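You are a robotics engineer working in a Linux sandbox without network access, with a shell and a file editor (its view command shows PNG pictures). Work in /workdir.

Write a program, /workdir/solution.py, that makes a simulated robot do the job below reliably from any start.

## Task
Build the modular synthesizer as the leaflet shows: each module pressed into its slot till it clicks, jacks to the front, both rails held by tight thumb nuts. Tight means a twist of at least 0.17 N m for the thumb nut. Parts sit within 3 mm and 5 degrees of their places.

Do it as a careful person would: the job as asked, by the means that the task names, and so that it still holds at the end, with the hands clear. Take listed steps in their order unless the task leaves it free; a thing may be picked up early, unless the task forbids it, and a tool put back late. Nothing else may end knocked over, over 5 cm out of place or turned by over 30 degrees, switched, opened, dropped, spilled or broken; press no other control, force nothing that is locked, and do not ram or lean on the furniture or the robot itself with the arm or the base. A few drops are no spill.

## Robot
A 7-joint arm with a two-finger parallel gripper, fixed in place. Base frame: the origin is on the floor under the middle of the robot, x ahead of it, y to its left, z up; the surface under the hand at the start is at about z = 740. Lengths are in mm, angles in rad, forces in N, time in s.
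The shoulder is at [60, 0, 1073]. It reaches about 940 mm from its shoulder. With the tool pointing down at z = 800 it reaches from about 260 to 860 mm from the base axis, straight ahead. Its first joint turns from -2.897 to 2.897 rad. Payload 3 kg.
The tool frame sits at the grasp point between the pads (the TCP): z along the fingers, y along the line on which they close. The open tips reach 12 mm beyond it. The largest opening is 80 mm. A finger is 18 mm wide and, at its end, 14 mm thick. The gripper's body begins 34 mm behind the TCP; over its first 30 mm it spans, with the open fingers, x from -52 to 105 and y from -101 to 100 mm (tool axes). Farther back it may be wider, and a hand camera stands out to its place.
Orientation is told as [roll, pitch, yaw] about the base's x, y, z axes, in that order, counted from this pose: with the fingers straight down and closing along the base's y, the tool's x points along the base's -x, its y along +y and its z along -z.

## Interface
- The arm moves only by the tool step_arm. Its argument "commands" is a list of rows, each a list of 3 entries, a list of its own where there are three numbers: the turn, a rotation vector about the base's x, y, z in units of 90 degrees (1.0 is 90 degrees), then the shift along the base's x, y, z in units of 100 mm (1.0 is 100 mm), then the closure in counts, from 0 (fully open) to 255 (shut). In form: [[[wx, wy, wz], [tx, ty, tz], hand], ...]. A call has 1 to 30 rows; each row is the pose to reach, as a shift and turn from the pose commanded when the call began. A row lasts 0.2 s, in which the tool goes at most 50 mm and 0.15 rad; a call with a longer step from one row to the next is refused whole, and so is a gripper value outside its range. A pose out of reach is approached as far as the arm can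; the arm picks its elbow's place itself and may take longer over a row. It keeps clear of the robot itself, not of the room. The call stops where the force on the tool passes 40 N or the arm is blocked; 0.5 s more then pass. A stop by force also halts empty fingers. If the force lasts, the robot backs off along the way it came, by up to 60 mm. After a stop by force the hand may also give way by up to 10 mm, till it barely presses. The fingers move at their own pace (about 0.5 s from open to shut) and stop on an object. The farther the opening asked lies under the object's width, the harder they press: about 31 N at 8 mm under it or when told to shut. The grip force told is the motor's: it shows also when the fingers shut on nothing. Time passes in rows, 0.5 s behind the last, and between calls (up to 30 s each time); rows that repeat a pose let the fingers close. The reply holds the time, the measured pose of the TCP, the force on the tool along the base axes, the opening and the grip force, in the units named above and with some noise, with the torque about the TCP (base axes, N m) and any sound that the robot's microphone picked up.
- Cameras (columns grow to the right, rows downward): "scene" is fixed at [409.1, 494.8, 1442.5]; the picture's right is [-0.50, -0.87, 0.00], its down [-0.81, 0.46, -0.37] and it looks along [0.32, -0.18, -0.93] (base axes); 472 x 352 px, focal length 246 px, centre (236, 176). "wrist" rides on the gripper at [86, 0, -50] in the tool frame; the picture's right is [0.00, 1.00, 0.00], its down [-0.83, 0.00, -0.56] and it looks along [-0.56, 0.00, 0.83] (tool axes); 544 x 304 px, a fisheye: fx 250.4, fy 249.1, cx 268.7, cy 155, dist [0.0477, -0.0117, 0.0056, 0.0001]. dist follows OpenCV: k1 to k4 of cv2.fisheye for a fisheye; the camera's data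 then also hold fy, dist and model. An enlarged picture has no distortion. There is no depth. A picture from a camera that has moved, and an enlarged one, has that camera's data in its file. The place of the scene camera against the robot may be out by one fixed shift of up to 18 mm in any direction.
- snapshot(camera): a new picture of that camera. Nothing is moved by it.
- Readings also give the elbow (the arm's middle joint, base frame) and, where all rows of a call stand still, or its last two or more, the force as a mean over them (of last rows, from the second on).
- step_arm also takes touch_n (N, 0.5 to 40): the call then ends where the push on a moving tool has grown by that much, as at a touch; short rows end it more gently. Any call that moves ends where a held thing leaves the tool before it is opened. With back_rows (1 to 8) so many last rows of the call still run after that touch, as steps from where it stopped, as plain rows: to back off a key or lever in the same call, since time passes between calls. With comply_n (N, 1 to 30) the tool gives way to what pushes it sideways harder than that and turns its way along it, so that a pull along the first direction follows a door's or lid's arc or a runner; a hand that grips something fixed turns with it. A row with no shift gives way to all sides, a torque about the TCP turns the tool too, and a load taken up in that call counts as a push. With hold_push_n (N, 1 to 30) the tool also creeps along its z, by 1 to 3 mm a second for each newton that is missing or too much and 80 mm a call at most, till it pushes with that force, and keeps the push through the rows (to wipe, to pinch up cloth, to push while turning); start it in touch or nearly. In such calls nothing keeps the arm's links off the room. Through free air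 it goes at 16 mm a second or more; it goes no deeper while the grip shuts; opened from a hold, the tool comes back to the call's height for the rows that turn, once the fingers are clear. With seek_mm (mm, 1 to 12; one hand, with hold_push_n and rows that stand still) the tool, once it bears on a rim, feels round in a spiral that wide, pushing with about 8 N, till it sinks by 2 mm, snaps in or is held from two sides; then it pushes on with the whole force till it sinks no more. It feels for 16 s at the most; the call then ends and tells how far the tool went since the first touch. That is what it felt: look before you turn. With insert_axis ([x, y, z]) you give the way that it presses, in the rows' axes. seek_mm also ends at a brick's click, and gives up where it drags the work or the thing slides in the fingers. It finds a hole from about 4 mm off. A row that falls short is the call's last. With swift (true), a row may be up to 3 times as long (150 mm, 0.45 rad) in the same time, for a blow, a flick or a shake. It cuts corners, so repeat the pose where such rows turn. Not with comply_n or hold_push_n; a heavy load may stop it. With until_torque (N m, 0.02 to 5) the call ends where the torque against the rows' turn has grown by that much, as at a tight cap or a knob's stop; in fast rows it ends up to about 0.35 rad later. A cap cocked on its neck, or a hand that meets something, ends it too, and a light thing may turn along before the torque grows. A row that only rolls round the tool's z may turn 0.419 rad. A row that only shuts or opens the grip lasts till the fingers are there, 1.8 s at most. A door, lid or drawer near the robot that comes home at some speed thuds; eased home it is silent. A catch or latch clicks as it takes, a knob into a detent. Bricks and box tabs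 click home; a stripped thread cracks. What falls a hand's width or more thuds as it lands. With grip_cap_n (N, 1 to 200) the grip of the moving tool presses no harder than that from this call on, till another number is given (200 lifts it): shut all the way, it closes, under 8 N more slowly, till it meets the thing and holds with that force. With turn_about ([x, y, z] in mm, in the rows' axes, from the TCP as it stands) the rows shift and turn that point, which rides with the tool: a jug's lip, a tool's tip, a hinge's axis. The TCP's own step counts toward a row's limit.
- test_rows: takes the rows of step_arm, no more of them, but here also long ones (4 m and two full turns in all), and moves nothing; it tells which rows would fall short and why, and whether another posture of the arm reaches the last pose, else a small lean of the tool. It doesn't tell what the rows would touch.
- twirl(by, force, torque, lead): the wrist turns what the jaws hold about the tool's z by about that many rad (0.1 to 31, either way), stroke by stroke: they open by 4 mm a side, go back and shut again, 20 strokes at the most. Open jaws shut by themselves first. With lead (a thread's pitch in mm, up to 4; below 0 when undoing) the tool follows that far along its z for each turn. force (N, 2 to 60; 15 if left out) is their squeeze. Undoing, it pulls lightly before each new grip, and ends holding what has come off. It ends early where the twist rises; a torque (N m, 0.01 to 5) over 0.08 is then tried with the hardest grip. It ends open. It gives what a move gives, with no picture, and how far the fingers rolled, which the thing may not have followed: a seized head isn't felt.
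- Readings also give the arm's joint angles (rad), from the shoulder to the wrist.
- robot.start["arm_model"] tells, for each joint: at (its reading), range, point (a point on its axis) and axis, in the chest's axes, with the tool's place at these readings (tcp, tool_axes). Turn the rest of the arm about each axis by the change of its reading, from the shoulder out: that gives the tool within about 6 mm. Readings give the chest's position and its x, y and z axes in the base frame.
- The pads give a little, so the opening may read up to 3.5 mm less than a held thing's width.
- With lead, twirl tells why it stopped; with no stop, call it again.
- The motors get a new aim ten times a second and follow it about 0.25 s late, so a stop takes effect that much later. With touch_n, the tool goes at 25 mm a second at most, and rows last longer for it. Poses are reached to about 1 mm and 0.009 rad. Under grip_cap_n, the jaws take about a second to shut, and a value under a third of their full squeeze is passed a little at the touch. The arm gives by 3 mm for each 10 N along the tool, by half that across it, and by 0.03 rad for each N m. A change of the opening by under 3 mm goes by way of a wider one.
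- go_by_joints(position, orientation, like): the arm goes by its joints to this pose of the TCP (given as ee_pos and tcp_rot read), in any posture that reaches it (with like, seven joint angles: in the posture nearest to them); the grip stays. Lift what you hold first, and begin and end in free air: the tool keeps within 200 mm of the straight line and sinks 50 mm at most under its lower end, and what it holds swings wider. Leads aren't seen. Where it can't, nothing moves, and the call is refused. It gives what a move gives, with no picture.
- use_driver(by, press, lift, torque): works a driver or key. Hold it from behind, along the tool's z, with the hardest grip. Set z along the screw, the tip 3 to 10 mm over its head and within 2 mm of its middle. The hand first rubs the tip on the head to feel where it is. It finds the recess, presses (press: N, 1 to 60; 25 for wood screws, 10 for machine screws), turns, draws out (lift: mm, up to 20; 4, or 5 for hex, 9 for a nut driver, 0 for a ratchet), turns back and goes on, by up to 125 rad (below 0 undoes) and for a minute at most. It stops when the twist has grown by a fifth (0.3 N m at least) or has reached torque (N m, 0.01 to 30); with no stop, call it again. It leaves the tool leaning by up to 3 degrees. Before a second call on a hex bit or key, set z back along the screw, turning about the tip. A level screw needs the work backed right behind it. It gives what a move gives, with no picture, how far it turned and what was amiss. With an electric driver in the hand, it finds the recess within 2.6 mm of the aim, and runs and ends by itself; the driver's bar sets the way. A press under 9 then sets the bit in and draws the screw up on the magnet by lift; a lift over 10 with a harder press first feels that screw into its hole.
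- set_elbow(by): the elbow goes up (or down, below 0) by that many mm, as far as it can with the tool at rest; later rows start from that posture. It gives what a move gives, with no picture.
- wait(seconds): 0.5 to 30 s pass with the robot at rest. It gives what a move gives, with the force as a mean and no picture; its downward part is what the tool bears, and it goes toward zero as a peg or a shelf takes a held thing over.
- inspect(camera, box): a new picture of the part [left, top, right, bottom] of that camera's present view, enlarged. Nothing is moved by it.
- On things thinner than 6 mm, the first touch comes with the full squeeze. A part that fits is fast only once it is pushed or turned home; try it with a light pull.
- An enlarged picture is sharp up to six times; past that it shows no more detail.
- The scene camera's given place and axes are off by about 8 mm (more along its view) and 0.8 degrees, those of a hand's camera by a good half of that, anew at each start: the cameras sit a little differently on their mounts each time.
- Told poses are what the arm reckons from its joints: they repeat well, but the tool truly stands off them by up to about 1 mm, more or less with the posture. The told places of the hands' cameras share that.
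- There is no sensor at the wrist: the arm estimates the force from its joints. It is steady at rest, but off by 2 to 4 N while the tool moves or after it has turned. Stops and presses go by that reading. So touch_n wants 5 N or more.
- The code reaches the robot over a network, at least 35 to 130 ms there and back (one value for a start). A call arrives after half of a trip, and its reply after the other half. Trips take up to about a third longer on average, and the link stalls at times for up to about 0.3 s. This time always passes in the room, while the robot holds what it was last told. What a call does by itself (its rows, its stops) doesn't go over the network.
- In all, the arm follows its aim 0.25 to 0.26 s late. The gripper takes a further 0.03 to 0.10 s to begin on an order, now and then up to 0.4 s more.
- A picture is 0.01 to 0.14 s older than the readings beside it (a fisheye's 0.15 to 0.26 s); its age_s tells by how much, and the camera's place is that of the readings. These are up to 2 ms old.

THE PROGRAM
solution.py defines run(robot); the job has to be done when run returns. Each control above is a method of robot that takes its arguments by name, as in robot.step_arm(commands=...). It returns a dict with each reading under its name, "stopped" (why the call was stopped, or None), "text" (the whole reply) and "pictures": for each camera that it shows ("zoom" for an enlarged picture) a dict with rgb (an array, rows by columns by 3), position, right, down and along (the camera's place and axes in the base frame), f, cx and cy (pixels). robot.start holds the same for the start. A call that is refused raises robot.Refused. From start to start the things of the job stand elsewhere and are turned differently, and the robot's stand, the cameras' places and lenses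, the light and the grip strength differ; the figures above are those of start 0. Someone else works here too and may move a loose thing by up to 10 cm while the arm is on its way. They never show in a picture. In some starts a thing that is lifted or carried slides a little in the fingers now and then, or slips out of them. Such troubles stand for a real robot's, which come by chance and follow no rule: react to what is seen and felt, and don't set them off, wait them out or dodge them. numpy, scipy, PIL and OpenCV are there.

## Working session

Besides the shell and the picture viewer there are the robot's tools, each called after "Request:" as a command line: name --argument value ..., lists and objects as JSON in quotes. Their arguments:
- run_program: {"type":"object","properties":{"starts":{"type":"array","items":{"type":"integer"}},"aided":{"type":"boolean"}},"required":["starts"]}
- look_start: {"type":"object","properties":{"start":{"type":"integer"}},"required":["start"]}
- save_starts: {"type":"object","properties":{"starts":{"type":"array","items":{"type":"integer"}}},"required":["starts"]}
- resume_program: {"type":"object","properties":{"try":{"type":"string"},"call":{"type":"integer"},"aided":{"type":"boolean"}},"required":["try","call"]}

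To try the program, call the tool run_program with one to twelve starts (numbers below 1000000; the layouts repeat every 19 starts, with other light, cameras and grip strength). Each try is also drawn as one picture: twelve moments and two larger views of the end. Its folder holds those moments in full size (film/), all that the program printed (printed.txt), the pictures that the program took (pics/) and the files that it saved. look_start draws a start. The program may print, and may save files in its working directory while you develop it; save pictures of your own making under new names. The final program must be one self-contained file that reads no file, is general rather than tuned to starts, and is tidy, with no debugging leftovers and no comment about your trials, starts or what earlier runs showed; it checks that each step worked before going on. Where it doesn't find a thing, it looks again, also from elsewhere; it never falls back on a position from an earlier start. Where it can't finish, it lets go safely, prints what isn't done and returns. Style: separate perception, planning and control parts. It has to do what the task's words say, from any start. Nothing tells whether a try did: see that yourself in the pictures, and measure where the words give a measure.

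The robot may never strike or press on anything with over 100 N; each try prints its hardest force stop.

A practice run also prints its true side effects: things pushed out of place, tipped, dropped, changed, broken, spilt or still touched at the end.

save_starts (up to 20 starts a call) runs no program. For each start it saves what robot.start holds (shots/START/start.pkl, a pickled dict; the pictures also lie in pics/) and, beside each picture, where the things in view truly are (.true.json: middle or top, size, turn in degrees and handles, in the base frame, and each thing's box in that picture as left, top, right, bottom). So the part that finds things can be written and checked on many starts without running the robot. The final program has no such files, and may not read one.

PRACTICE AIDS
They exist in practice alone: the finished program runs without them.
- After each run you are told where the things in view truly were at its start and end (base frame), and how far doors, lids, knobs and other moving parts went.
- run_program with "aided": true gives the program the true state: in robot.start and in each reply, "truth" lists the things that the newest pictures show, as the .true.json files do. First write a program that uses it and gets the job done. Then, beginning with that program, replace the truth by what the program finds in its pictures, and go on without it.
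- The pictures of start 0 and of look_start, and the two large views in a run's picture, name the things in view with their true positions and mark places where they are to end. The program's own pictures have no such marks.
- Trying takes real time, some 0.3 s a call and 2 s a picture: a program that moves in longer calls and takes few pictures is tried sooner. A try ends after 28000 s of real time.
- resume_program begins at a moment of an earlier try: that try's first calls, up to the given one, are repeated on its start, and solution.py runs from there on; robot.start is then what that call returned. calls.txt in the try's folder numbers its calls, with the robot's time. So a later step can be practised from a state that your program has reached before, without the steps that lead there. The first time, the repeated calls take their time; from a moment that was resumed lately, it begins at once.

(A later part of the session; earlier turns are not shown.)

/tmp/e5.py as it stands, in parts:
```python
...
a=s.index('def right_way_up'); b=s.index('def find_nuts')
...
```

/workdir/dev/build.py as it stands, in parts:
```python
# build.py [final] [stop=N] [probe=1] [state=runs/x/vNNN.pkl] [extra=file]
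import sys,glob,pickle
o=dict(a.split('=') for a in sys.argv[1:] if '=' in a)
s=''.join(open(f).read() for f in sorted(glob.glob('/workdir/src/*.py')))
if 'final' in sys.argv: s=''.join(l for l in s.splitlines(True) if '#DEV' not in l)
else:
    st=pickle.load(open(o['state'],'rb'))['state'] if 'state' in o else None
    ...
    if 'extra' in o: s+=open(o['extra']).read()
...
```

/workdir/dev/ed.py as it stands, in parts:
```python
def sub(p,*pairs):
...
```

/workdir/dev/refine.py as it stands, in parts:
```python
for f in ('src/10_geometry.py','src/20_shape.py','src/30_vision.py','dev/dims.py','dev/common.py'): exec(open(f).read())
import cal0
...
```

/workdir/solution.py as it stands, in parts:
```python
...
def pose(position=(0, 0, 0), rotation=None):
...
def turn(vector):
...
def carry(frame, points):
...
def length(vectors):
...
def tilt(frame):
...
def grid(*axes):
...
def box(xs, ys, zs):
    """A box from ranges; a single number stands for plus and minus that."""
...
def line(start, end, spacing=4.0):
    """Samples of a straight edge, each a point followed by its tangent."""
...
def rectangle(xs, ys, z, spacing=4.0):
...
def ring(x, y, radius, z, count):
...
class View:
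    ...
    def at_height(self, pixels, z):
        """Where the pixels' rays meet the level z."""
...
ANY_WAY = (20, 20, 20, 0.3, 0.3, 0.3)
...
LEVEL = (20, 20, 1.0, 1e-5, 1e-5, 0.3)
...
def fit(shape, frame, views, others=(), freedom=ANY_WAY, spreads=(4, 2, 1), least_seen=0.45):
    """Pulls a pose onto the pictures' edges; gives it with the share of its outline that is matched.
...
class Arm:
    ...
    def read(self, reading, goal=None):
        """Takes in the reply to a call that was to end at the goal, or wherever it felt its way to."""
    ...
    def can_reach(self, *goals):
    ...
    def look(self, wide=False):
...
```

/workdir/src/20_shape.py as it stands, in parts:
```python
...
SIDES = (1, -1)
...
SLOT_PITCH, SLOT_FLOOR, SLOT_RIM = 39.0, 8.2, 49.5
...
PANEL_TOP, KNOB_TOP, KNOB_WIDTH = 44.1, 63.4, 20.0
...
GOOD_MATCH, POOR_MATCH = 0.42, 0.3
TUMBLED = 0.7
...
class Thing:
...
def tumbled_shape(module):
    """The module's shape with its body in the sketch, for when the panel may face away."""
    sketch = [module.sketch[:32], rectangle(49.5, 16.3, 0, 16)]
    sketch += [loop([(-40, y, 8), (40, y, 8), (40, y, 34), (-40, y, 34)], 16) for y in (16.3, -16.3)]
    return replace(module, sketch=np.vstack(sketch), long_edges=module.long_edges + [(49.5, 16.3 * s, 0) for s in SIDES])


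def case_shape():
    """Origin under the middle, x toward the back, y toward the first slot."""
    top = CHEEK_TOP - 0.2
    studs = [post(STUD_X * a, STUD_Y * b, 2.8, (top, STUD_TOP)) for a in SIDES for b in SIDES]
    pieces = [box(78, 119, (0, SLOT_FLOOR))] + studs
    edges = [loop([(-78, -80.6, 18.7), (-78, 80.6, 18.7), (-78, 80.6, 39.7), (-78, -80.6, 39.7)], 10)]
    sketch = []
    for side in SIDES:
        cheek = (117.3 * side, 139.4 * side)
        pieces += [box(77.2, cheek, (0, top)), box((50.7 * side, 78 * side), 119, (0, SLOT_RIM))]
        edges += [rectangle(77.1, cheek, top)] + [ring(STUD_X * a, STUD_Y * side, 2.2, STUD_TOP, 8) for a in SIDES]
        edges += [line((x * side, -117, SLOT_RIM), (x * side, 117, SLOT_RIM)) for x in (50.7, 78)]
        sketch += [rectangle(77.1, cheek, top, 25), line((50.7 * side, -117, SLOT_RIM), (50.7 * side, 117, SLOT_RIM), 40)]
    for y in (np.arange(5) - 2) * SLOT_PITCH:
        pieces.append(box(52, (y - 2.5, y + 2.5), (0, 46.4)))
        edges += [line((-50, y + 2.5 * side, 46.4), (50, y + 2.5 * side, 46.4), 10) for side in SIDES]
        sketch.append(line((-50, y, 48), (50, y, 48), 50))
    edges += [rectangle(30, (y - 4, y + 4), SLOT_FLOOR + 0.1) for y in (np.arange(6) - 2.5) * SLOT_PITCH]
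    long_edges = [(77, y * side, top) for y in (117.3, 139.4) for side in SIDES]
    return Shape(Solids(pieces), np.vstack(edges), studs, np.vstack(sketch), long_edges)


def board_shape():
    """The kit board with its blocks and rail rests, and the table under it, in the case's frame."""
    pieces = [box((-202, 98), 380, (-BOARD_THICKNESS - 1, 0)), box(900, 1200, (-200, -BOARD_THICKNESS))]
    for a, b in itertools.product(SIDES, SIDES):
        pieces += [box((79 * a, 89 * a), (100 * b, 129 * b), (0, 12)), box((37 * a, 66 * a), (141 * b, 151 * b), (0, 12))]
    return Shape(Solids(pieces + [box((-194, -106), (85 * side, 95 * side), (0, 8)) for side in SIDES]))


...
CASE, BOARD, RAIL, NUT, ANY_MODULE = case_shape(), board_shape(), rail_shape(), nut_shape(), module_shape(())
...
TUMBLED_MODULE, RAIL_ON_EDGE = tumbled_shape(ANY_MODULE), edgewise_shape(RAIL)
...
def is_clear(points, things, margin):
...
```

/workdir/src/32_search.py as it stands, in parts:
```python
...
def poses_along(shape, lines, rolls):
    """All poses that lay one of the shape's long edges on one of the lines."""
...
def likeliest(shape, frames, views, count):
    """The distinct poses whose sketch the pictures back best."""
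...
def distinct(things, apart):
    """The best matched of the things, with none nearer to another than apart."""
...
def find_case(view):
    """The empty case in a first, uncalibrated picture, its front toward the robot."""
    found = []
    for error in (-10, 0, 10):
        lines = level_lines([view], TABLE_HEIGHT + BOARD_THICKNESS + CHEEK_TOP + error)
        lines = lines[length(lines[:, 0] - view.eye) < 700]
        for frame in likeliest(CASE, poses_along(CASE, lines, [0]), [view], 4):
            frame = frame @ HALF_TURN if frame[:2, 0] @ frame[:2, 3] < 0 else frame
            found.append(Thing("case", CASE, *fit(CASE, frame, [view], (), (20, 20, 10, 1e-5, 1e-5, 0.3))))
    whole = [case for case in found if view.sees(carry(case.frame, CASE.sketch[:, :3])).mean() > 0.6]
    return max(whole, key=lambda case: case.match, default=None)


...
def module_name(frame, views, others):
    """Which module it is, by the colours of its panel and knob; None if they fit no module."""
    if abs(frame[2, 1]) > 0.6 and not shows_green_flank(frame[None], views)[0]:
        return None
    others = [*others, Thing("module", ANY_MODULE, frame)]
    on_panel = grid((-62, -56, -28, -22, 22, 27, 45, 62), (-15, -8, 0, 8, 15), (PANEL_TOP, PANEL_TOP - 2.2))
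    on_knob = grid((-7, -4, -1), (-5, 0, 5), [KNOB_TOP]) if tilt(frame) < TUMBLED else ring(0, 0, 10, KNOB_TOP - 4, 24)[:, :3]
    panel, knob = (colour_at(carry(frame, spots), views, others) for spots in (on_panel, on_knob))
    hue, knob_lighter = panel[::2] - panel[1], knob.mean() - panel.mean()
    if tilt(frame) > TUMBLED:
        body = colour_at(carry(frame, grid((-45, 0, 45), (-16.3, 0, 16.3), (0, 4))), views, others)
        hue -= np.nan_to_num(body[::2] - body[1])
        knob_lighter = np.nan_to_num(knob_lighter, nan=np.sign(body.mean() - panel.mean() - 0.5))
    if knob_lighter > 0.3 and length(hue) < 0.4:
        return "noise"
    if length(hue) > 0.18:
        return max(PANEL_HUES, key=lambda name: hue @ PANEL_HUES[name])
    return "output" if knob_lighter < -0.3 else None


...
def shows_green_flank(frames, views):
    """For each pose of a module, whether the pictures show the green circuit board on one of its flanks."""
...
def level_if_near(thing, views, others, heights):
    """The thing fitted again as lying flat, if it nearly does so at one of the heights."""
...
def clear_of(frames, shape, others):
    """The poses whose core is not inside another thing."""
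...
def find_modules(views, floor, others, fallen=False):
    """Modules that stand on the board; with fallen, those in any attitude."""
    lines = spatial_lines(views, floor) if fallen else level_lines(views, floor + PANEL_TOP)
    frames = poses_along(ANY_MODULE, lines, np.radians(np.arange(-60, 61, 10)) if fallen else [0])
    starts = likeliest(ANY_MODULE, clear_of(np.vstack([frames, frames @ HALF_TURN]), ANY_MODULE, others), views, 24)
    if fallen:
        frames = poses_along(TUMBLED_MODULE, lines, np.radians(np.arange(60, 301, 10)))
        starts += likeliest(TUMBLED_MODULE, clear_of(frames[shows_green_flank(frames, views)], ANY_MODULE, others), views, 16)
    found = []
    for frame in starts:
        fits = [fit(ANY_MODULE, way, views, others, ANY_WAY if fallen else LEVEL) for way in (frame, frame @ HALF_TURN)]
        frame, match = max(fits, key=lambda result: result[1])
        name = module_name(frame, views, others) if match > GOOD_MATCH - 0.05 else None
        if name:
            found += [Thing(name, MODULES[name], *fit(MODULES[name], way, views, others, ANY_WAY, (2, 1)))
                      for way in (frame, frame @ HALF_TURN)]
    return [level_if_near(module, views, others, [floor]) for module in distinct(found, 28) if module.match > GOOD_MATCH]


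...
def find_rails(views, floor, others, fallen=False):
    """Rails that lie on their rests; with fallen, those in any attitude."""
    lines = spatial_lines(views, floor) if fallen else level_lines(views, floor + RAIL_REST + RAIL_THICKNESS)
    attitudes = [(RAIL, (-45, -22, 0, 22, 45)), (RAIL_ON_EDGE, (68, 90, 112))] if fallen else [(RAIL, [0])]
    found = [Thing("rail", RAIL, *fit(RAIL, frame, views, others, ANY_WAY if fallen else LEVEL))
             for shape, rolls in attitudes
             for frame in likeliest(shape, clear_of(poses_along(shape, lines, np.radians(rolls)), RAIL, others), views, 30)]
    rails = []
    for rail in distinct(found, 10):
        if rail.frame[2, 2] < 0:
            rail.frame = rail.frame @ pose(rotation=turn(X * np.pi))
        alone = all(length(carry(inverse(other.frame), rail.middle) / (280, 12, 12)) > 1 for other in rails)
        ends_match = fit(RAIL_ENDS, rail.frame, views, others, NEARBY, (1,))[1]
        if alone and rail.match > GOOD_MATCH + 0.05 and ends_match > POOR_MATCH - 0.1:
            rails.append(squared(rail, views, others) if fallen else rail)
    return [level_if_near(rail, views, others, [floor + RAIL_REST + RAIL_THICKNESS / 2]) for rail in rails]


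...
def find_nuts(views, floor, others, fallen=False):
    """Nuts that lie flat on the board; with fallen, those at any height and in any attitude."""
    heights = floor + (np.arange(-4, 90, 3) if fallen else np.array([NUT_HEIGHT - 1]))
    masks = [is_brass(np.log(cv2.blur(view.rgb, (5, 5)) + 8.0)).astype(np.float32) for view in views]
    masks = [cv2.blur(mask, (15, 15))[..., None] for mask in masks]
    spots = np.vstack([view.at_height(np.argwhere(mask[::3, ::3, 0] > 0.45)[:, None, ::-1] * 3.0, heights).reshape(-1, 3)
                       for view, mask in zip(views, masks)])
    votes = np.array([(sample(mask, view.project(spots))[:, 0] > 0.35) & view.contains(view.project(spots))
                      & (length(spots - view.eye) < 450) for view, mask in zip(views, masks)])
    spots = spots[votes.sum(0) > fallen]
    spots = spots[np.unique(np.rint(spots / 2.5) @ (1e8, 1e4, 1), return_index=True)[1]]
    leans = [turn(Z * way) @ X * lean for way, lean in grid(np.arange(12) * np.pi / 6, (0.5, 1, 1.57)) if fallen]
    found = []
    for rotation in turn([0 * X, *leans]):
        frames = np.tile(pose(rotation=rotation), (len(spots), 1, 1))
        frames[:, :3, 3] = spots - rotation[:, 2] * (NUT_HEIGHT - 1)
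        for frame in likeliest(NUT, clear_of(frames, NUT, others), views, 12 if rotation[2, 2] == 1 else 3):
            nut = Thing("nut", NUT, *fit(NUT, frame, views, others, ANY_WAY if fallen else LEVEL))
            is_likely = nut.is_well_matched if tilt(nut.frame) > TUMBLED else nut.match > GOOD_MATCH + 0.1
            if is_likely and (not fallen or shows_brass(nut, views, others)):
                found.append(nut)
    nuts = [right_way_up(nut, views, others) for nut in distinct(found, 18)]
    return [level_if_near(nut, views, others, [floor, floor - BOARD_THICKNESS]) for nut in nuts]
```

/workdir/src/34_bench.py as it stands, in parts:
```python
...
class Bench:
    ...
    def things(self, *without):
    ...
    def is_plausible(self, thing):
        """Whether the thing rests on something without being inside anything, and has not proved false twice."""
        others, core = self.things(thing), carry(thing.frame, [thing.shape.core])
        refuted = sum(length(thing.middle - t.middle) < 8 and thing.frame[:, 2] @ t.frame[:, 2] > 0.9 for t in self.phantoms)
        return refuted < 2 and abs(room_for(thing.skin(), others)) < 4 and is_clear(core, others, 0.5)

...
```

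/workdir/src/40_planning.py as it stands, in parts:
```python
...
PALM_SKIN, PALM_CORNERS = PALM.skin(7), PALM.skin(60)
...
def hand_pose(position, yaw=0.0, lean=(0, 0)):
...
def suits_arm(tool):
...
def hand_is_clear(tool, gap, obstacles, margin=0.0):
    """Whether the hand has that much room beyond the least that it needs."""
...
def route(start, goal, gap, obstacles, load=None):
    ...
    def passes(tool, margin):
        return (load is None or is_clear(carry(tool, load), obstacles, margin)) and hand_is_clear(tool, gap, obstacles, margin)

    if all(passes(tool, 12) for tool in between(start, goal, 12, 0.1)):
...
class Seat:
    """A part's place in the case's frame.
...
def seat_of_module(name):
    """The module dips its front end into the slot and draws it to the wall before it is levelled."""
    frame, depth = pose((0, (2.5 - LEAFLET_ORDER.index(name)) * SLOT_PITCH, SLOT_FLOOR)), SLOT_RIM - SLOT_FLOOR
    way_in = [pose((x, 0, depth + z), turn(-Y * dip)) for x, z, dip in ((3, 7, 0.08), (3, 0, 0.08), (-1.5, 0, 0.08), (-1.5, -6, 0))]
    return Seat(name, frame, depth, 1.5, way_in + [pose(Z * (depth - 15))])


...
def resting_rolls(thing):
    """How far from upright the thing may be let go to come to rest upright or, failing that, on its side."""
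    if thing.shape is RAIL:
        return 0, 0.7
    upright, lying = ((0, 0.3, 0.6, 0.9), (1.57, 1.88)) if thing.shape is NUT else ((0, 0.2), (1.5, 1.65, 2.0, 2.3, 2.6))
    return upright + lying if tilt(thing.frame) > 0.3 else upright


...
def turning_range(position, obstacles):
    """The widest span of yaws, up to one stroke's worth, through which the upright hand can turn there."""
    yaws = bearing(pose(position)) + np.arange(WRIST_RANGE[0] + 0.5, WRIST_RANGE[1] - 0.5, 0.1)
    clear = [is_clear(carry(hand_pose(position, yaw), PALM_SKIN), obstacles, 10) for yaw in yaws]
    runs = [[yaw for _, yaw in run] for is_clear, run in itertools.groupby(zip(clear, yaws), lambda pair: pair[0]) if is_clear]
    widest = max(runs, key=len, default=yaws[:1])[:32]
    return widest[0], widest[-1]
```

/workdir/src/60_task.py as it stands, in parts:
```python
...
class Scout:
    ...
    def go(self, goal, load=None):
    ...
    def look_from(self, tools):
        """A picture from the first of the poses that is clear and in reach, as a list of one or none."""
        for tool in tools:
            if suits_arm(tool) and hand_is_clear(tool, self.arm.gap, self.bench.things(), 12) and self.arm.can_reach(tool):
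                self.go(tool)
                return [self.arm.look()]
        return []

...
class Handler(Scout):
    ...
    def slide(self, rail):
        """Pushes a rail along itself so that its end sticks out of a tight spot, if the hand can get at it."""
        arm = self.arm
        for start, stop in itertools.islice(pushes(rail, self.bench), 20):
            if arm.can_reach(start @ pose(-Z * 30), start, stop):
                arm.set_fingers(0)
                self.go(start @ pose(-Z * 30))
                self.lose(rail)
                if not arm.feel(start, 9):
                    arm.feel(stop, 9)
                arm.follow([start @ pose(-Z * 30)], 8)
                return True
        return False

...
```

```bash
cd /workdir && cat > /tmp/e.py <<'E'
exec(open('/workdir/dev/ed.py').read())
sub('20_shape.py',
'''    return replace(module, sketch=np.vstack(sketch), long_edges=module.long_edges + [(49.5, 16.3 * s, 0) for s in SIDES])
''','''    long_edges = module.long_edges + [(49.5, 16.3 * side, 0) for side in SIDES]
    return replace(module, sketch=np.vstack(sketch), long_edges=long_edges)
''',
'''        sketch += [rectangle(77.1, cheek, top, 25), line((50.7 * side, -117, SLOT_RIM), (50.7 * side, 117, SLOT_RIM), 40)]
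''','''        sketch += [rectangle(77.1, cheek, top, 25),
                   line((50.7 * side, -117, SLOT_RIM), (50.7 * side, 117, SLOT_RIM), 40)]
''',
'''        pieces += [box((79 * a, 89 * a), (100 * b, 129 * b), (0, 12)), box((37 * a, 66 * a), (141 * b, 151 * b), (0, 12))]
''','''        pieces += [box((79 * a, 89 * a), (100 * b, 129 * b), (0, 12)),
                   box((37 * a, 66 * a), (141 * b, 151 * b), (0, 12))]
''')
sub('32_search.py',
'''    on_knob = grid((-7, -4, -1), (-5, 0, 5), [KNOB_TOP]) if tilt(frame) < TUMBLED else ring(0, 0, 10, KNOB_TOP - 4, 24)[:, :3]
''','''    knob_top, knob_flank = grid((-7, -4, -1), (-5, 0, 5), [KNOB_TOP]), ring(0, 0, 10, KNOB_TOP - 4, 24)[:, :3]
    on_knob = knob_top if tilt(frame) < TUMBLED else knob_flank
''',
'''        starts += likeliest(TUMBLED_MODULE, clear_of(frames[shows_green_flank(frames, views)], ANY_MODULE, others), views, 16)
''','''        frames = clear_of(frames[shows_green_flank(frames, views)], ANY_MODULE, others)
        starts += likeliest(TUMBLED_MODULE, frames, views, 16)
''',
'''    return [level_if_near(module, views, others, [floor]) for module in distinct(found, 28) if module.match > GOOD_MATCH]
''','''    return [level_if_near(module, views, others, [floor]) for module in distinct(found, 28) if module.is_well_matched]
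''',
'''    found = [Thing("rail", RAIL, *fit(RAIL, frame, views, others, ANY_WAY if fallen else LEVEL))
             for shape, rolls in attitudes
             for frame in likeliest(shape, clear_of(poses_along(shape, lines, np.radians(rolls)), RAIL, others), views, 30)]
''','''    found = []
    for shape, rolls in attitudes:
        frames = clear_of(poses_along(shape, lines, np.radians(rolls)), RAIL, others)
        found += [Thing("rail", RAIL, *fit(RAIL, frame, views, others, ANY_WAY if fallen else LEVEL))
                  for frame in likeliest(shape, frames, views, 30)]
''',
'''    spots = np.vstack([view.at_height(np.argwhere(mask[::3, ::3, 0] > 0.45)[:, None, ::-1] * 3.0, heights).reshape(-1, 3)
                       for view, mask in zip(views, masks)])
''','''    brass = [np.argwhere(mask[::3, ::3, 0] > 0.45)[:, None, ::-1] * 3.0 for mask in masks]
    spots = np.vstack([view.at_height(pixels, heights).reshape(-1, 3) for view, pixels in zip(views, brass)])
''')
sub('34_bench.py',
'''        refuted = sum(length(thing.middle - t.middle) < 8 and thing.frame[:, 2] @ t.frame[:, 2] > 0.9 for t in self.phantoms)
''','''        refuted = sum(length(thing.middle - phantom.middle) < 8 and thing.frame[:, 2] @ phantom.frame[:, 2] > 0.9
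                      for phantom in self.phantoms)
''')
sub('40_planning.py',
'''        return (load is None or is_clear(carry(tool, load), obstacles, margin)) and hand_is_clear(tool, gap, obstacles, margin)
''','''        load_is_clear = load is None or is_clear(carry(tool, load), obstacles, margin)
        return load_is_clear and hand_is_clear(tool, gap, obstacles, margin)
''',
'''    way_in = [pose((x, 0, depth + z), turn(-Y * dip)) for x, z, dip in ((3, 7, 0.08), (3, 0, 0.08), (-1.5, 0, 0.08), (-1.5, -6, 0))]
    return Seat(name, frame, depth, 1.5, way_in + [pose(Z * (depth - 15))])
''','''    stations = ((3, 7, 0.08), (3, 0, 0.08), (-1.5, 0, 0.08), (-1.5, -6, 0), (0, -15, 0))
    return Seat(name, frame, depth, 1.5, [pose((x, 0, depth + z), turn(-Y * dip)) for x, z, dip in stations])
''',
'''    upright, lying = ((0, 0.3, 0.6, 0.9), (1.57, 1.88)) if thing.shape is NUT else ((0, 0.2), (1.5, 1.65, 2.0, 2.3, 2.6))
    return upright + lying if tilt(thing.frame) > 0.3 else upright
''','''    rolls = (0, 0.3, 0.6, 0.9, 1.57, 1.88) if thing.shape is NUT else (0, 0.2, 1.5, 1.65, 2.0, 2.3, 2.6)
    return [roll for roll in rolls if roll < 1 or tilt(thing.frame) > 0.3]
''',
'''    clear = [is_clear(carry(hand_pose(position, yaw), PALM_SKIN), obstacles, 10) for yaw in yaws]
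    runs = [[yaw for _, yaw in run] for is_clear, run in itertools.groupby(zip(clear, yaws), lambda pair: pair[0]) if is_clear]
''','''    clear = {yaw: is_clear(carry(hand_pose(position, yaw), PALM_SKIN), obstacles, 10) for yaw in yaws}
    runs = [list(run) for is_free, run in itertools.groupby(yaws, clear.get) if is_free]
''')
sub('60_task.py',
'''        for tool in tools:
            if suits_arm(tool) and hand_is_clear(tool, self.arm.gap, self.bench.things(), 12) and self.arm.can_reach(tool):
                self.go(tool)
                return [self.arm.look()]
''','''        arm = self.arm
        for tool in tools:
            if suits_arm(tool) and hand_is_clear(tool, arm.gap, self.bench.things(), 12) and arm.can_reach(tool):
                self.go(tool)
                return [arm.look()]
''')
E
python3 /tmp/e.py; python3 dev/build.py final; awk 'length>120' solution.py; python3 dev/unused.py; ls runs/027_start112/pics | head -20; python3 - <<'E'
import glob,cv2,numpy as np,os
ims=[]
for s in range(97,117):
    R=sorted(glob.glob(f'/workdir/runs/02[457]_start{s}'))[0]
    ps=sorted(glob.glob(R+'/pics/*zoom*.png'),key=lambda x:int(os.path.basename(x).split('_')[0]))
    im=cv2.imread(ps[3])[::-1,::-1][60:380]; im=cv2.resize(im,None,fx=.7,fy=.7,interpolation=cv2.INTER_AREA); cv2.putText(im,str(s%19),(5,20),0,.7,(0,255,255),2); ims.append(im)
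cv2.imwrite('/tmp/a.png',np.vstack([np.hstack(ims[i:i+4]) for i in range(0,20,4)]))
E
```

```text
1886 lines
once: []
undefined: set()
000_scene.json
000_scene.png
000_wrist.json
000_wrist.png
003_wrist.json
003_wrist.png
007_zoom.json
007_zoom.png
010_zoom.json
010_zoom.png
014_zoom.json
014_zoom.png
017_zoom.json
017_zoom.png
021_zoom.json
021_zoom.png
024_zoom.json
024_zoom.png
028_zoom.json
028_zoom.png
```

View /tmp/a.png

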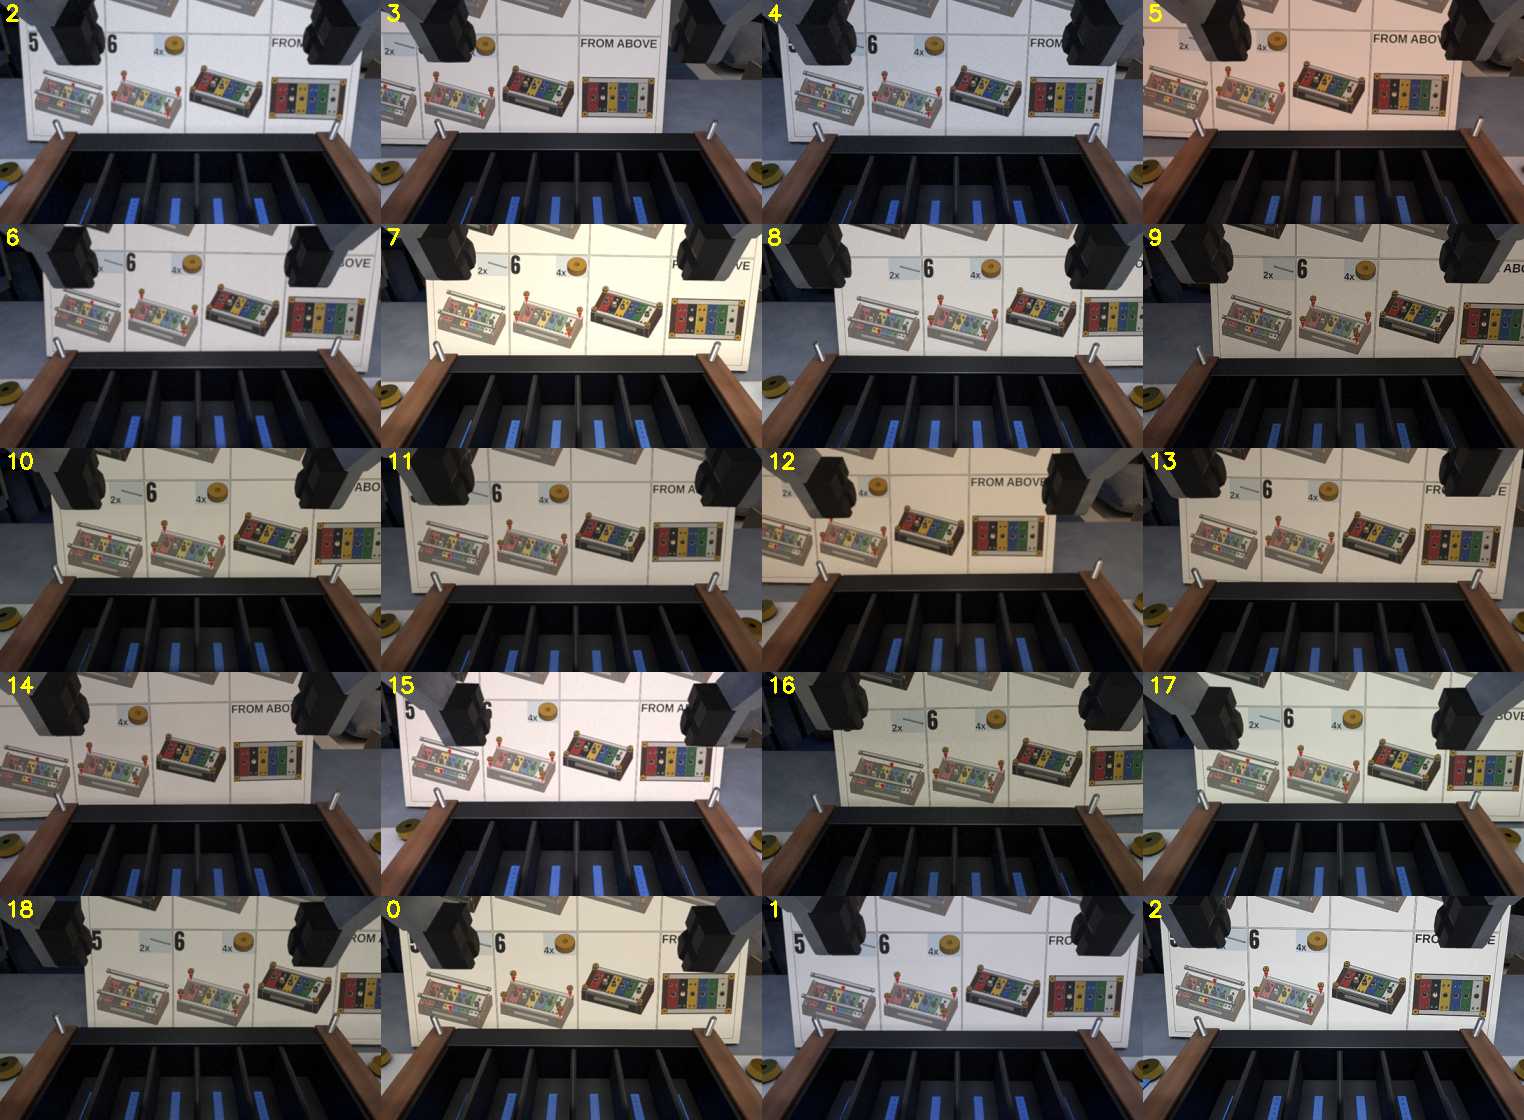

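```bash
cd /workdir && python3 dev/build.py final && cp solution.py dev/final_b.py
```

```text
1886 lines
```

Request:
run_program --starts '[117,118,119,120,121,122]'

```text
start 117: the program ran to its end; ended at 1221 s after 672 calls; force stops 0; side effects: none; picture: runs/043_start117/film.png
truly, at the start (base frame, mm): clamp rail middle [506.0, 260.0, 766.0], turned -90.0 degrees; clamp rail middle [458.0, 260.0, 766.0], turned -90.0 degrees; oscillator module middle [580.0, -5.0, 786.0], turned -90.0 degrees; noise module middle [580.0, 590.0, 786.0], turned -90.0 degrees; filter module middle [580.0, 525.0, 786.0], turned -90.0 degrees; envelope module middle [580.0, 460.0, 786.0], turned -90.0 degrees; delay module middle [580.0, -70.0, 786.0], turned -90.0 degrees; output module middle [580.0, 60.0, 786.0], turned -90.0 degrees; thumb nut middle [690.0, 538.0, 760.0], turned 158.0 degrees; thumb nut middle [695.0, 460.0, 760.0], turned -90.0 degrees; thumb nut middle [695.0, 60.0, 760.0], turned -90.0 degrees; thumb nut middle [685.0, 7.0, 760.0], turned 126.0 degrees; grey kit board middle [580.0, 260.0, 753.0], turned -90.0 degrees; module case middle [632.0, 260.0, 790.0], turned -90.0 degrees
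truly, at the end (base frame, mm): clamp rail middle [698.0, 259.0, 811.0], turned -90.0 degrees; clamp rail middle [566.0, 260.0, 811.0], turned -90.0 degrees; oscillator module middle [632.0, 357.0, 794.0], turned -90.0 degrees; noise module middle [632.0, 318.0, 794.0], turned -90.0 degrees; filter module middle [632.0, 279.0, 794.0], turned -90.0 degrees; envelope module middle [632.0, 240.0, 794.0], turned -90.0 degrees; delay module middle [632.0, 201.0, 794.0], turned -90.0 degrees; output module middle [632.0, 162.0, 794.0], turned -90.0 degrees; thumb nut middle [566.0, 387.0, 821.0], turned 132.0 degrees; thumb nut middle [698.0, 387.0, 821.0], turned -119.0 degrees; thumb nut middle [698.0, 131.0, 821.0], turned -118.0 degrees; thumb nut middle [566.0, 131.0, 821.0], turned 99.0 degrees; module case middle [632.0, 259.0, 790.0], turned -90.0 degrees; grey kit board middle [580.0, 260.0, 753.0], turned -90.0 degrees; synthesizer leaflet middle [857.0, 357.0, 873.0], turned -91.0 degrees
back rail: the rail has not gone down its studs
back rail: the rail has not gone down its studs
back rail: the rail has not gone down its studs
back rail: the rail has not gone down its studs
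back rail: the rail has not gone down its studs
The synthesizer is built.

start 118: the program ran to its end; ended at 1317 s after 771 calls; force stops 0; side effects: none; picture: runs/043_start118/film.png
truly, at the start (base frame, mm): clamp rail middle [556.0, 160.0, 766.0], turned -90.0 degrees; clamp rail middle [508.0, 160.0, 766.0], turned -90.0 degrees; oscillator module middle [630.0, -105.0, 786.0], turned -90.0 degrees; noise module middle [630.0, 490.0, 786.0], turned -90.0 degrees; filter module middle [612.0, 436.0, 786.0], turned -87.0 degrees; envelope module middle [630.0, 360.0, 786.0], turned -90.0 degrees; delay module middle [630.0, -170.0, 786.0], turned -90.0 degrees; output module middle [630.0, -40.0, 786.0], turned -90.0 degrees; thumb nut middle [745.0, 430.0, 760.0], turned -90.0 degrees; thumb nut middle [745.0, 360.0, 760.0], turned -90.0 degrees; thumb nut middle [745.0, -40.0, 760.0], turned -90.0 degrees; thumb nut middle [745.0, -110.0, 760.0], turned -90.0 degrees
truly, at the end (base frame, mm): clamp rail middle [747.0, 159.0, 811.0], turned -90.0 degrees; clamp rail middle [614.0, 159.0, 811.0], turned -90.0 degrees; oscillator module middle [680.0, 256.0, 794.0], turned -90.0 degrees; noise module middle [680.0, 217.0, 794.0], turned -90.0 degrees; filter module middle [680.0, 178.0, 794.0], turned -90.0 degrees; envelope module middle [680.0, 139.0, 794.0], turned -90.0 degrees; delay module middle [680.0, 100.0, 794.0], turned -90.0 degrees; output module middle [680.0, 61.0, 794.0], turned -90.0 degrees; thumb nut middle [614.0, 287.0, 821.0], turned -113.0 degrees; thumb nut middle [746.0, 287.0, 821.0], turned -121.0 degrees; thumb nut middle [746.0, 31.0, 821.0], turned -120.0 degrees; thumb nut middle [614.0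, 31.0, 821.0], turned -120.0 degrees; module case middle [680.0, 159.0, 790.0], turned -90.0 degrees; grey kit board middle [629.0, 160.0, 753.0], turned -90.0 degrees; synthesizer leaflet middle [912.0, 172.0, 873.0], turned -92.0 degrees
noise module: the part has slipped out of the fingers
filter module: the part has slipped out of the fingers
delay module: the part has slipped out of the fingers
front right nut: the part has slipped out of the fingers
The synthesizer is built.

start 119: the program ran to its end; ended at 821 s after 429 calls; force stops 0; side effects: none; picture: runs/043_start119/film.png
truly, at the start (base frame, mm): clamp rail middle [556.0, -90.0, 766.0], turned -90.0 degrees; clamp rail middle [508.0, -90.0, 766.0], turned -90.0 degrees; oscillator module middle [630.0, -355.0, 786.0], turned -90.0 degrees; noise module middle [630.0, 240.0, 786.0], turned -90.0 degrees; filter module middle [630.0, 175.0, 786.0], turned -90.0 degrees; envelope module middle [630.0, 110.0, 786.0], turned -90.0 degrees; delay module middle [630.0, -420.0, 786.0], turned -90.0 degrees; output module middle [630.0, -290.0, 786.0], turned -90.0 degrees; thumb nut middle [745.0, 180.0, 760.0], turned -90.0 degrees; thumb nut middle [745.0, 110.0, 760.0], turned -90.0 degrees; thumb nut middle [748.0, -300.0, 760.0], turned -90.0 degrees; thumb nut middle [745.0, -360.0, 760.0], turned -90.0 degrees; yellow t-shirt middle [600.0, 444.0, 775.0], its own corners (two of the hem, then the upper outer ends) [[595.0, 363.0, 742.0], [577.0, 439.0, 741.0], [698.0, 460.0, 741.0], [527.0, 383.0, 743.0]], the middle of its top edge [652.0, 536.0, 742.0], 17% lying open
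truly, at the end (base frame, mm): clamp rail middle [748.0, -91.0, 811.0], turned -90.0 degrees; clamp rail middle [616.0, -91.0, 811.0], turned -90.0 degrees; oscillator module middle [681.0, 7.0, 794.0], turned -90.0 degrees; noise module middle [681.0, -32.0, 794.0], turned -90.0 degrees; filter module middle [681.0, -71.0, 794.0], turned -90.0 degrees; envelope module middle [682.0, -110.0, 794.0], turned -90.0 degrees; delay module middle [682.0, -149.0, 794.0], turned -90.0 degrees; output module middle [682.0, -188.0, 794.0], turned -90.0 degrees; thumb nut middle [615.0, 37.0, 821.0], turned -115.0 degrees; thumb nut middle [747.0, 37.0, 821.0], turned -118.0 degrees; thumb nut middle [748.0, -219.0, 821.0], turned -116.0 degrees; thumb nut middle [616.0, -219.0, 821.0], turned -115.0 degrees; module case middle [682.0, -91.0, 790.0], turned -90.0 degrees; grey kit board middle [630.0, -90.0, 753.0], turned -90.0 degrees; synthesizer leaflet middle [913.0, -31.0, 873.0], turned -94.0 degrees
The synthesizer is built.

start 120: the program ran to its end; ended at 1114 s after 609 calls; force stops 0; side effects: none; picture: runs/043_start120/film.png
truly, at the start (base frame, mm): clamp rail middle [506.0, 210.0, 766.0], turned -90.0 degrees; clamp rail middle [458.0, 210.0, 766.0], turned -90.0 degrees; oscillator module middle [580.0, -55.0, 786.0], turned -90.0 degrees; noise module middle [580.0, 540.0, 786.0], turned -90.0 degrees; filter module middle [580.0, 475.0, 786.0], turned -90.0 degrees; envelope module middle [580.0, 410.0, 786.0], turned -90.0 degrees; delay module middle [580.0, -120.0, 786.0], turned -90.0 degrees; output module middle [580.0, 10.0, 786.0], turned -90.0 degrees; thumb nut middle [695.0, 480.0, 760.0], turned -90.0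 degrees; thumb nut middle [695.0, 410.0, 760.0], turned -90.0 degrees; thumb nut middle [695.0, 10.0, 760.0], turned -90.0 degrees; thumb nut middle [688.0, -79.0, 760.0], turned 138.0 degrees
truly, at the end (base frame, mm): clamp rail middle [698.0, 208.0, 811.0], turned -90.0 degrees; clamp rail middle [565.0, 209.0, 811.0], turned -90.0 degrees; oscillator module middle [632.0, 307.0, 794.0], turned -90.0 degrees; noise module middle [632.0, 268.0, 794.0], turned -90.0 degrees; filter module middle [631.0, 229.0, 794.0], turned -91.0 degrees; envelope module middle [631.0, 190.0, 794.0], turned -90.0 degrees; delay module middle [631.0, 151.0, 794.0], turned -90.0 degrees; output module middle [631.0, 112.0, 794.0], turned -90.0 degrees; thumb nut middle [566.0, 338.0, 821.0], turned -109.0 degrees; thumb nut middle [698.0, 337.0, 821.0], turned -113.0 degrees; thumb nut middle [696.0, 81.0, 821.0], turned -117.0 degrees; thumb nut middle [564.0, 82.0, 821.0], turned 110.0 degrees; module case middle [631.0, 209.0, 790.0], turned -90.0 degrees; grey kit board middle [579.0, 210.0, 753.0], turned -90.0 degrees; synthesizer leaflet middle [862.0, 198.0, 873.0], turned -95.0 degrees
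filter module: the filter has been moved
filter module: the part has slipped out of the fingers
back rail: the part has slipped out of the fingers
The synthesizer is built.

start 121: the program ran to its end; ended at 815 s after 431 calls; force stops 0; side effects: none; picture: runs/043_start121/film.png
truly, at the start (base frame, mm): clamp rail middle [556.0, 160.0, 766.0], turned -90.0 degrees; clamp rail middle [508.0, 160.0, 766.0], turned -90.0 degrees; oscillator module middle [630.0, -105.0, 786.0], turned -90.0 degrees; noise module middle [630.0, 490.0, 786.0], turned -90.0 degrees; filter module middle [630.0, 425.0, 786.0], turned -90.0 degrees; envelope module middle [630.0, 360.0, 786.0], turned -90.0 degrees; delay module middle [630.0, -170.0, 786.0], turned -90.0 degrees; output module middle [630.0, -40.0, 786.0], turned -90.0 degrees; thumb nut middle [729.0, 437.0, 760.0], turned 144.0 degrees; thumb nut middle [745.0, 360.0, 760.0], turned -90.0 degrees; thumb nut middle [749.0, -60.0, 760.0], turned -9.0 degrees; thumb nut middle [745.0, -110.0, 760.0], turned -90.0 degrees
truly, at the end (base frame, mm): clamp rail middle [748.0, 159.0, 811.0], turned -90.0 degrees; clamp rail middle [616.0, 159.0, 811.0], turned -90.0 degrees; oscillator module middle [681.0, 257.0, 794.0], turned -90.0 degrees; noise module middle [681.0, 218.0, 794.0], turned -90.0 degrees; filter module middle [681.0, 179.0, 794.0], turned -90.0 degrees; envelope module middle [681.0, 140.0, 794.0], turned -90.0 degrees; delay module middle [681.0, 101.0, 794.0], turned -90.0 degrees; output module middle [681.0, 62.0, 794.0], turned -90.0 degrees; thumb nut middle [616.0, 287.0, 821.0], turned 115.0 degrees; thumb nut middle [748.0, 287.0, 821.0], turned -119.0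 degrees; thumb nut middle [747.0, 31.0, 821.0], turned -40.0 degrees; thumb nut middle [615.0, 31.0, 821.0], turned -121.0 degrees; module case middle [681.0, 159.0, 790.0], turned -90.0 degrees; grey kit board middle [630.0, 160.0, 753.0], turned -90.0 degrees; synthesizer leaflet middle [915.0, 143.0, 873.0], turned -93.0 degrees
The synthesizer is built.

start 122: the program ran to its end; ended at 896 s after 478 calls; force stops 0; side effects: none; picture: runs/043_start122/film.png
truly, at the start (base frame, mm): clamp rail middle [606.0, -40.0, 766.0], turned -90.0 degrees; clamp rail middle [558.0, -40.0, 766.0], turned -90.0 degrees; oscillator module middle [700.0, -301.0, 786.0], turned -95.0 degrees; noise module middle [680.0, 290.0, 786.0], turned -90.0 degrees; filter module middle [680.0, 225.0, 786.0], turned -90.0 degrees; envelope module middle [680.0, 160.0, 786.0], turned -90.0 degrees; delay module middle [680.0, -370.0, 786.0], turned -90.0 degrees; output module middle [680.0, -240.0, 786.0], turned -90.0 degrees; thumb nut middle [811.0, 215.0, 760.0], turned 3.0 degrees; thumb nut middle [809.0, 160.0, 760.0], turned 114.0 degrees; grey kit board middle [680.0, -40.0, 753.0], turned -90.0 degrees; module case middle [732.0, -40.0, 790.0], turned -90.0 degrees
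truly, at the end (base frame, mm): clamp rail middle [799.0, -41.0, 811.0], turned -90.0 degrees; clamp rail middle [667.0, -40.0, 811.0], turned -90.0 degrees; oscillator module middle [732.0, 57.0, 794.0], turned -90.0 degrees; noise module middle [732.0, 18.0, 794.0], turned -90.0 degrees; filter module middle [733.0, -21.0, 794.0], turned -90.0 degrees; envelope module middle [733.0, -60.0, 794.0], turned -90.0 degrees; delay module middle [733.0, -99.0, 794.0], turned -90.0 degrees; output module middle [733.0, -138.0, 794.0], turned -90.0 degrees; thumb nut middle [666.0, 87.0, 821.0], turned -18.0 degrees; thumb nut middle [798.0, 88.0, 821.0], turned 90.0 degrees; thumb nut middle [799.0, -168.0, 821.0], turned -114.0 degrees; thumb nut middle [667.0, -169.0, 821.0], turned -114.0 degrees; module case middle [733.0, -41.0, 790.0], turned -90.0 degrees; grey kit board middle [680.0, -40.0, 753.0], turned -90.0 degrees; synthesizer leaflet middle [963.0, -96.0, 873.0], turned -88.0 degrees
oscillator module: the oscillator has been moved
The synthesizer is built.
```

```bash
cd /workdir && python3 dev/build.py stop=5; ls runs/043_start117/pics | grep png | tr '\n' ' '
```

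```text
1966 lines
000_scene.png 000_wrist.png 003_wrist.png 007_zoom.png 010_zoom.png 014_zoom.png 017_zoom.png 021_zoom.png 024_zoom.png 028_zoom.png 032_zoom.png 039_zoom.png 059_zoom.png 063_zoom.png 067_zoom.png 074_zoom.png 094_zoom.png 098_zoom.png 102_zoom.png 108_zoom.png 128_zoom.png 131_zoom.png 136_zoom.png 142_zoom.png 161_zoom.png 164_zoom.png 168_zoom.png 174_zoom.png 193_zoom.png 196_zoom.png 201_zoom.png 206_zoom.png 225_zoom.png 228_zoom.png 232_zoom.png 253_zoom.png 255_zoom.png 259_zoom.png 262_zoom.png 265_zoom.png 269_zoom.png 272_zoom.png 275_zoom.png 280_zoom.png 300_zoom.png 303_zoom.png 306_zoom.png 310_zoom.png 313_zoom.png 316_zoom.png 319_zoom.png 322_zoom.png 326_zoom.png 329_zoom.png 332_zoom.png 336_zoom.png 357_zoom.png 360_zoom.png 363_zoom.png 366_zoom.png 369_zoom.png 373_zoom.png 376_zoom.png 379_zoom.png 383_zoom.png 404_zoom.png 407_zoom.png 410_zoom.png 413_zoom.png 416_zoom.png 420_zoom.png 423_zoom.png 426_zoom.png 430_zoom.png 451_zoom.png 454_zoom.png 457_zoom.png 460_zoom.png 464_zoom.png 467_zoom.png 470_zoom.png 473_zoom.png 476_zoom.png 479_zoom.png 482_zoom.png 487_zoom.png 508_zoom.png 511_zoom.png 514_zoom.png 517_zoom.png 521_zoom.png 540_zoom.png 543_zoom.png 546_zoom.png 549_zoom.png 553_zoom.png 559_zoom.png 565_zoom.png 567_zoom.png 588_zoom.png 593_zoom.png 597_zoom.png 602_zoom.png 609_zoom.png 611_zoom.png 632_zoom.png 637_zoom.png 641_zoom.png 646_zoom.png 653_zoom.png 656_zoom.png 676_zoom.png 681_zoom.png 686_zoom.png 691_zoom.png 697_zoom.png 699_zoom.png 719_zoom.png 724_zoom.png 728_zoom.png 731_zoom.png 
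```

Request:
run_program --starts '[117]' --aided true

```text
start 117: the program ran to its end; ended at 559 s after 400 calls; force stops 0; side effects: none; picture: runs/044_start117/film.png
truly, at the start (base frame, mm): clamp rail middle [506.0, 260.0, 766.0], turned -90.0 degrees; clamp rail middle [458.0, 260.0, 766.0], turned -90.0 degrees; oscillator module middle [580.0, -5.0, 786.0], turned -90.0 degrees; noise module middle [580.0, 590.0, 786.0], turned -90.0 degrees; filter module middle [580.0, 525.0, 786.0], turned -90.0 degrees; envelope module middle [580.0, 460.0, 786.0], turned -90.0 degrees; delay module middle [580.0, -70.0, 786.0], turned -90.0 degrees; output module middle [580.0, 60.0, 786.0], turned -90.0 degrees; thumb nut middle [690.0, 538.0, 760.0], turned 158.0 degrees; thumb nut middle [695.0, 460.0, 760.0], turned -90.0 degrees; thumb nut middle [695.0, 60.0, 760.0], turned -90.0 degrees; thumb nut middle [685.0, 7.0, 760.0], turned 126.0 degrees; grey kit board middle [580.0, 260.0, 753.0], turned -90.0 degrees; module case middle [632.0, 260.0, 790.0], turned -90.0 degrees
truly, at the end (base frame, mm): clamp rail middle [699.0, 260.0, 811.0], turned -90.0 degrees; clamp rail middle [567.0, 260.0, 811.0], turned -90.0 degrees; oscillator module middle [632.0, 358.0, 794.0], turned -90.0 degrees; noise module middle [632.0, 319.0, 794.0], turned -90.0 degrees; filter module middle [632.0, 280.0, 794.0], turned -90.0 degrees; envelope module middle [632.0, 241.0, 794.0], turned -90.0 degrees; delay module middle [632.0, 202.0, 794.0], turned -90.0 degrees; output module middle [632.0, 163.0, 794.0], turned -90.0 degrees; thumb nut middle [690.0, 538.0, 760.0], turned 158.0 degrees; thumb nut middle [695.0, 460.0, 760.0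], turned -90.0 degrees; thumb nut middle [695.0, 60.0, 760.0], turned -90.0 degrees; thumb nut middle [685.0, 7.0, 760.0], turned 126.0 degrees; module case middle [632.0, 260.0, 790.0], turned -90.0 degrees; grey kit board middle [580.0, 260.0, 753.0], turned -90.0 degrees; synthesizer leaflet middle [857.0, 357.0, 873.0], turned -91.0 degrees
back rail: the rail has not gone down its studs
back rail: the rail has not gone down its studs
back rail: the rail has not gone down its studs
The synthesizer is built.
```

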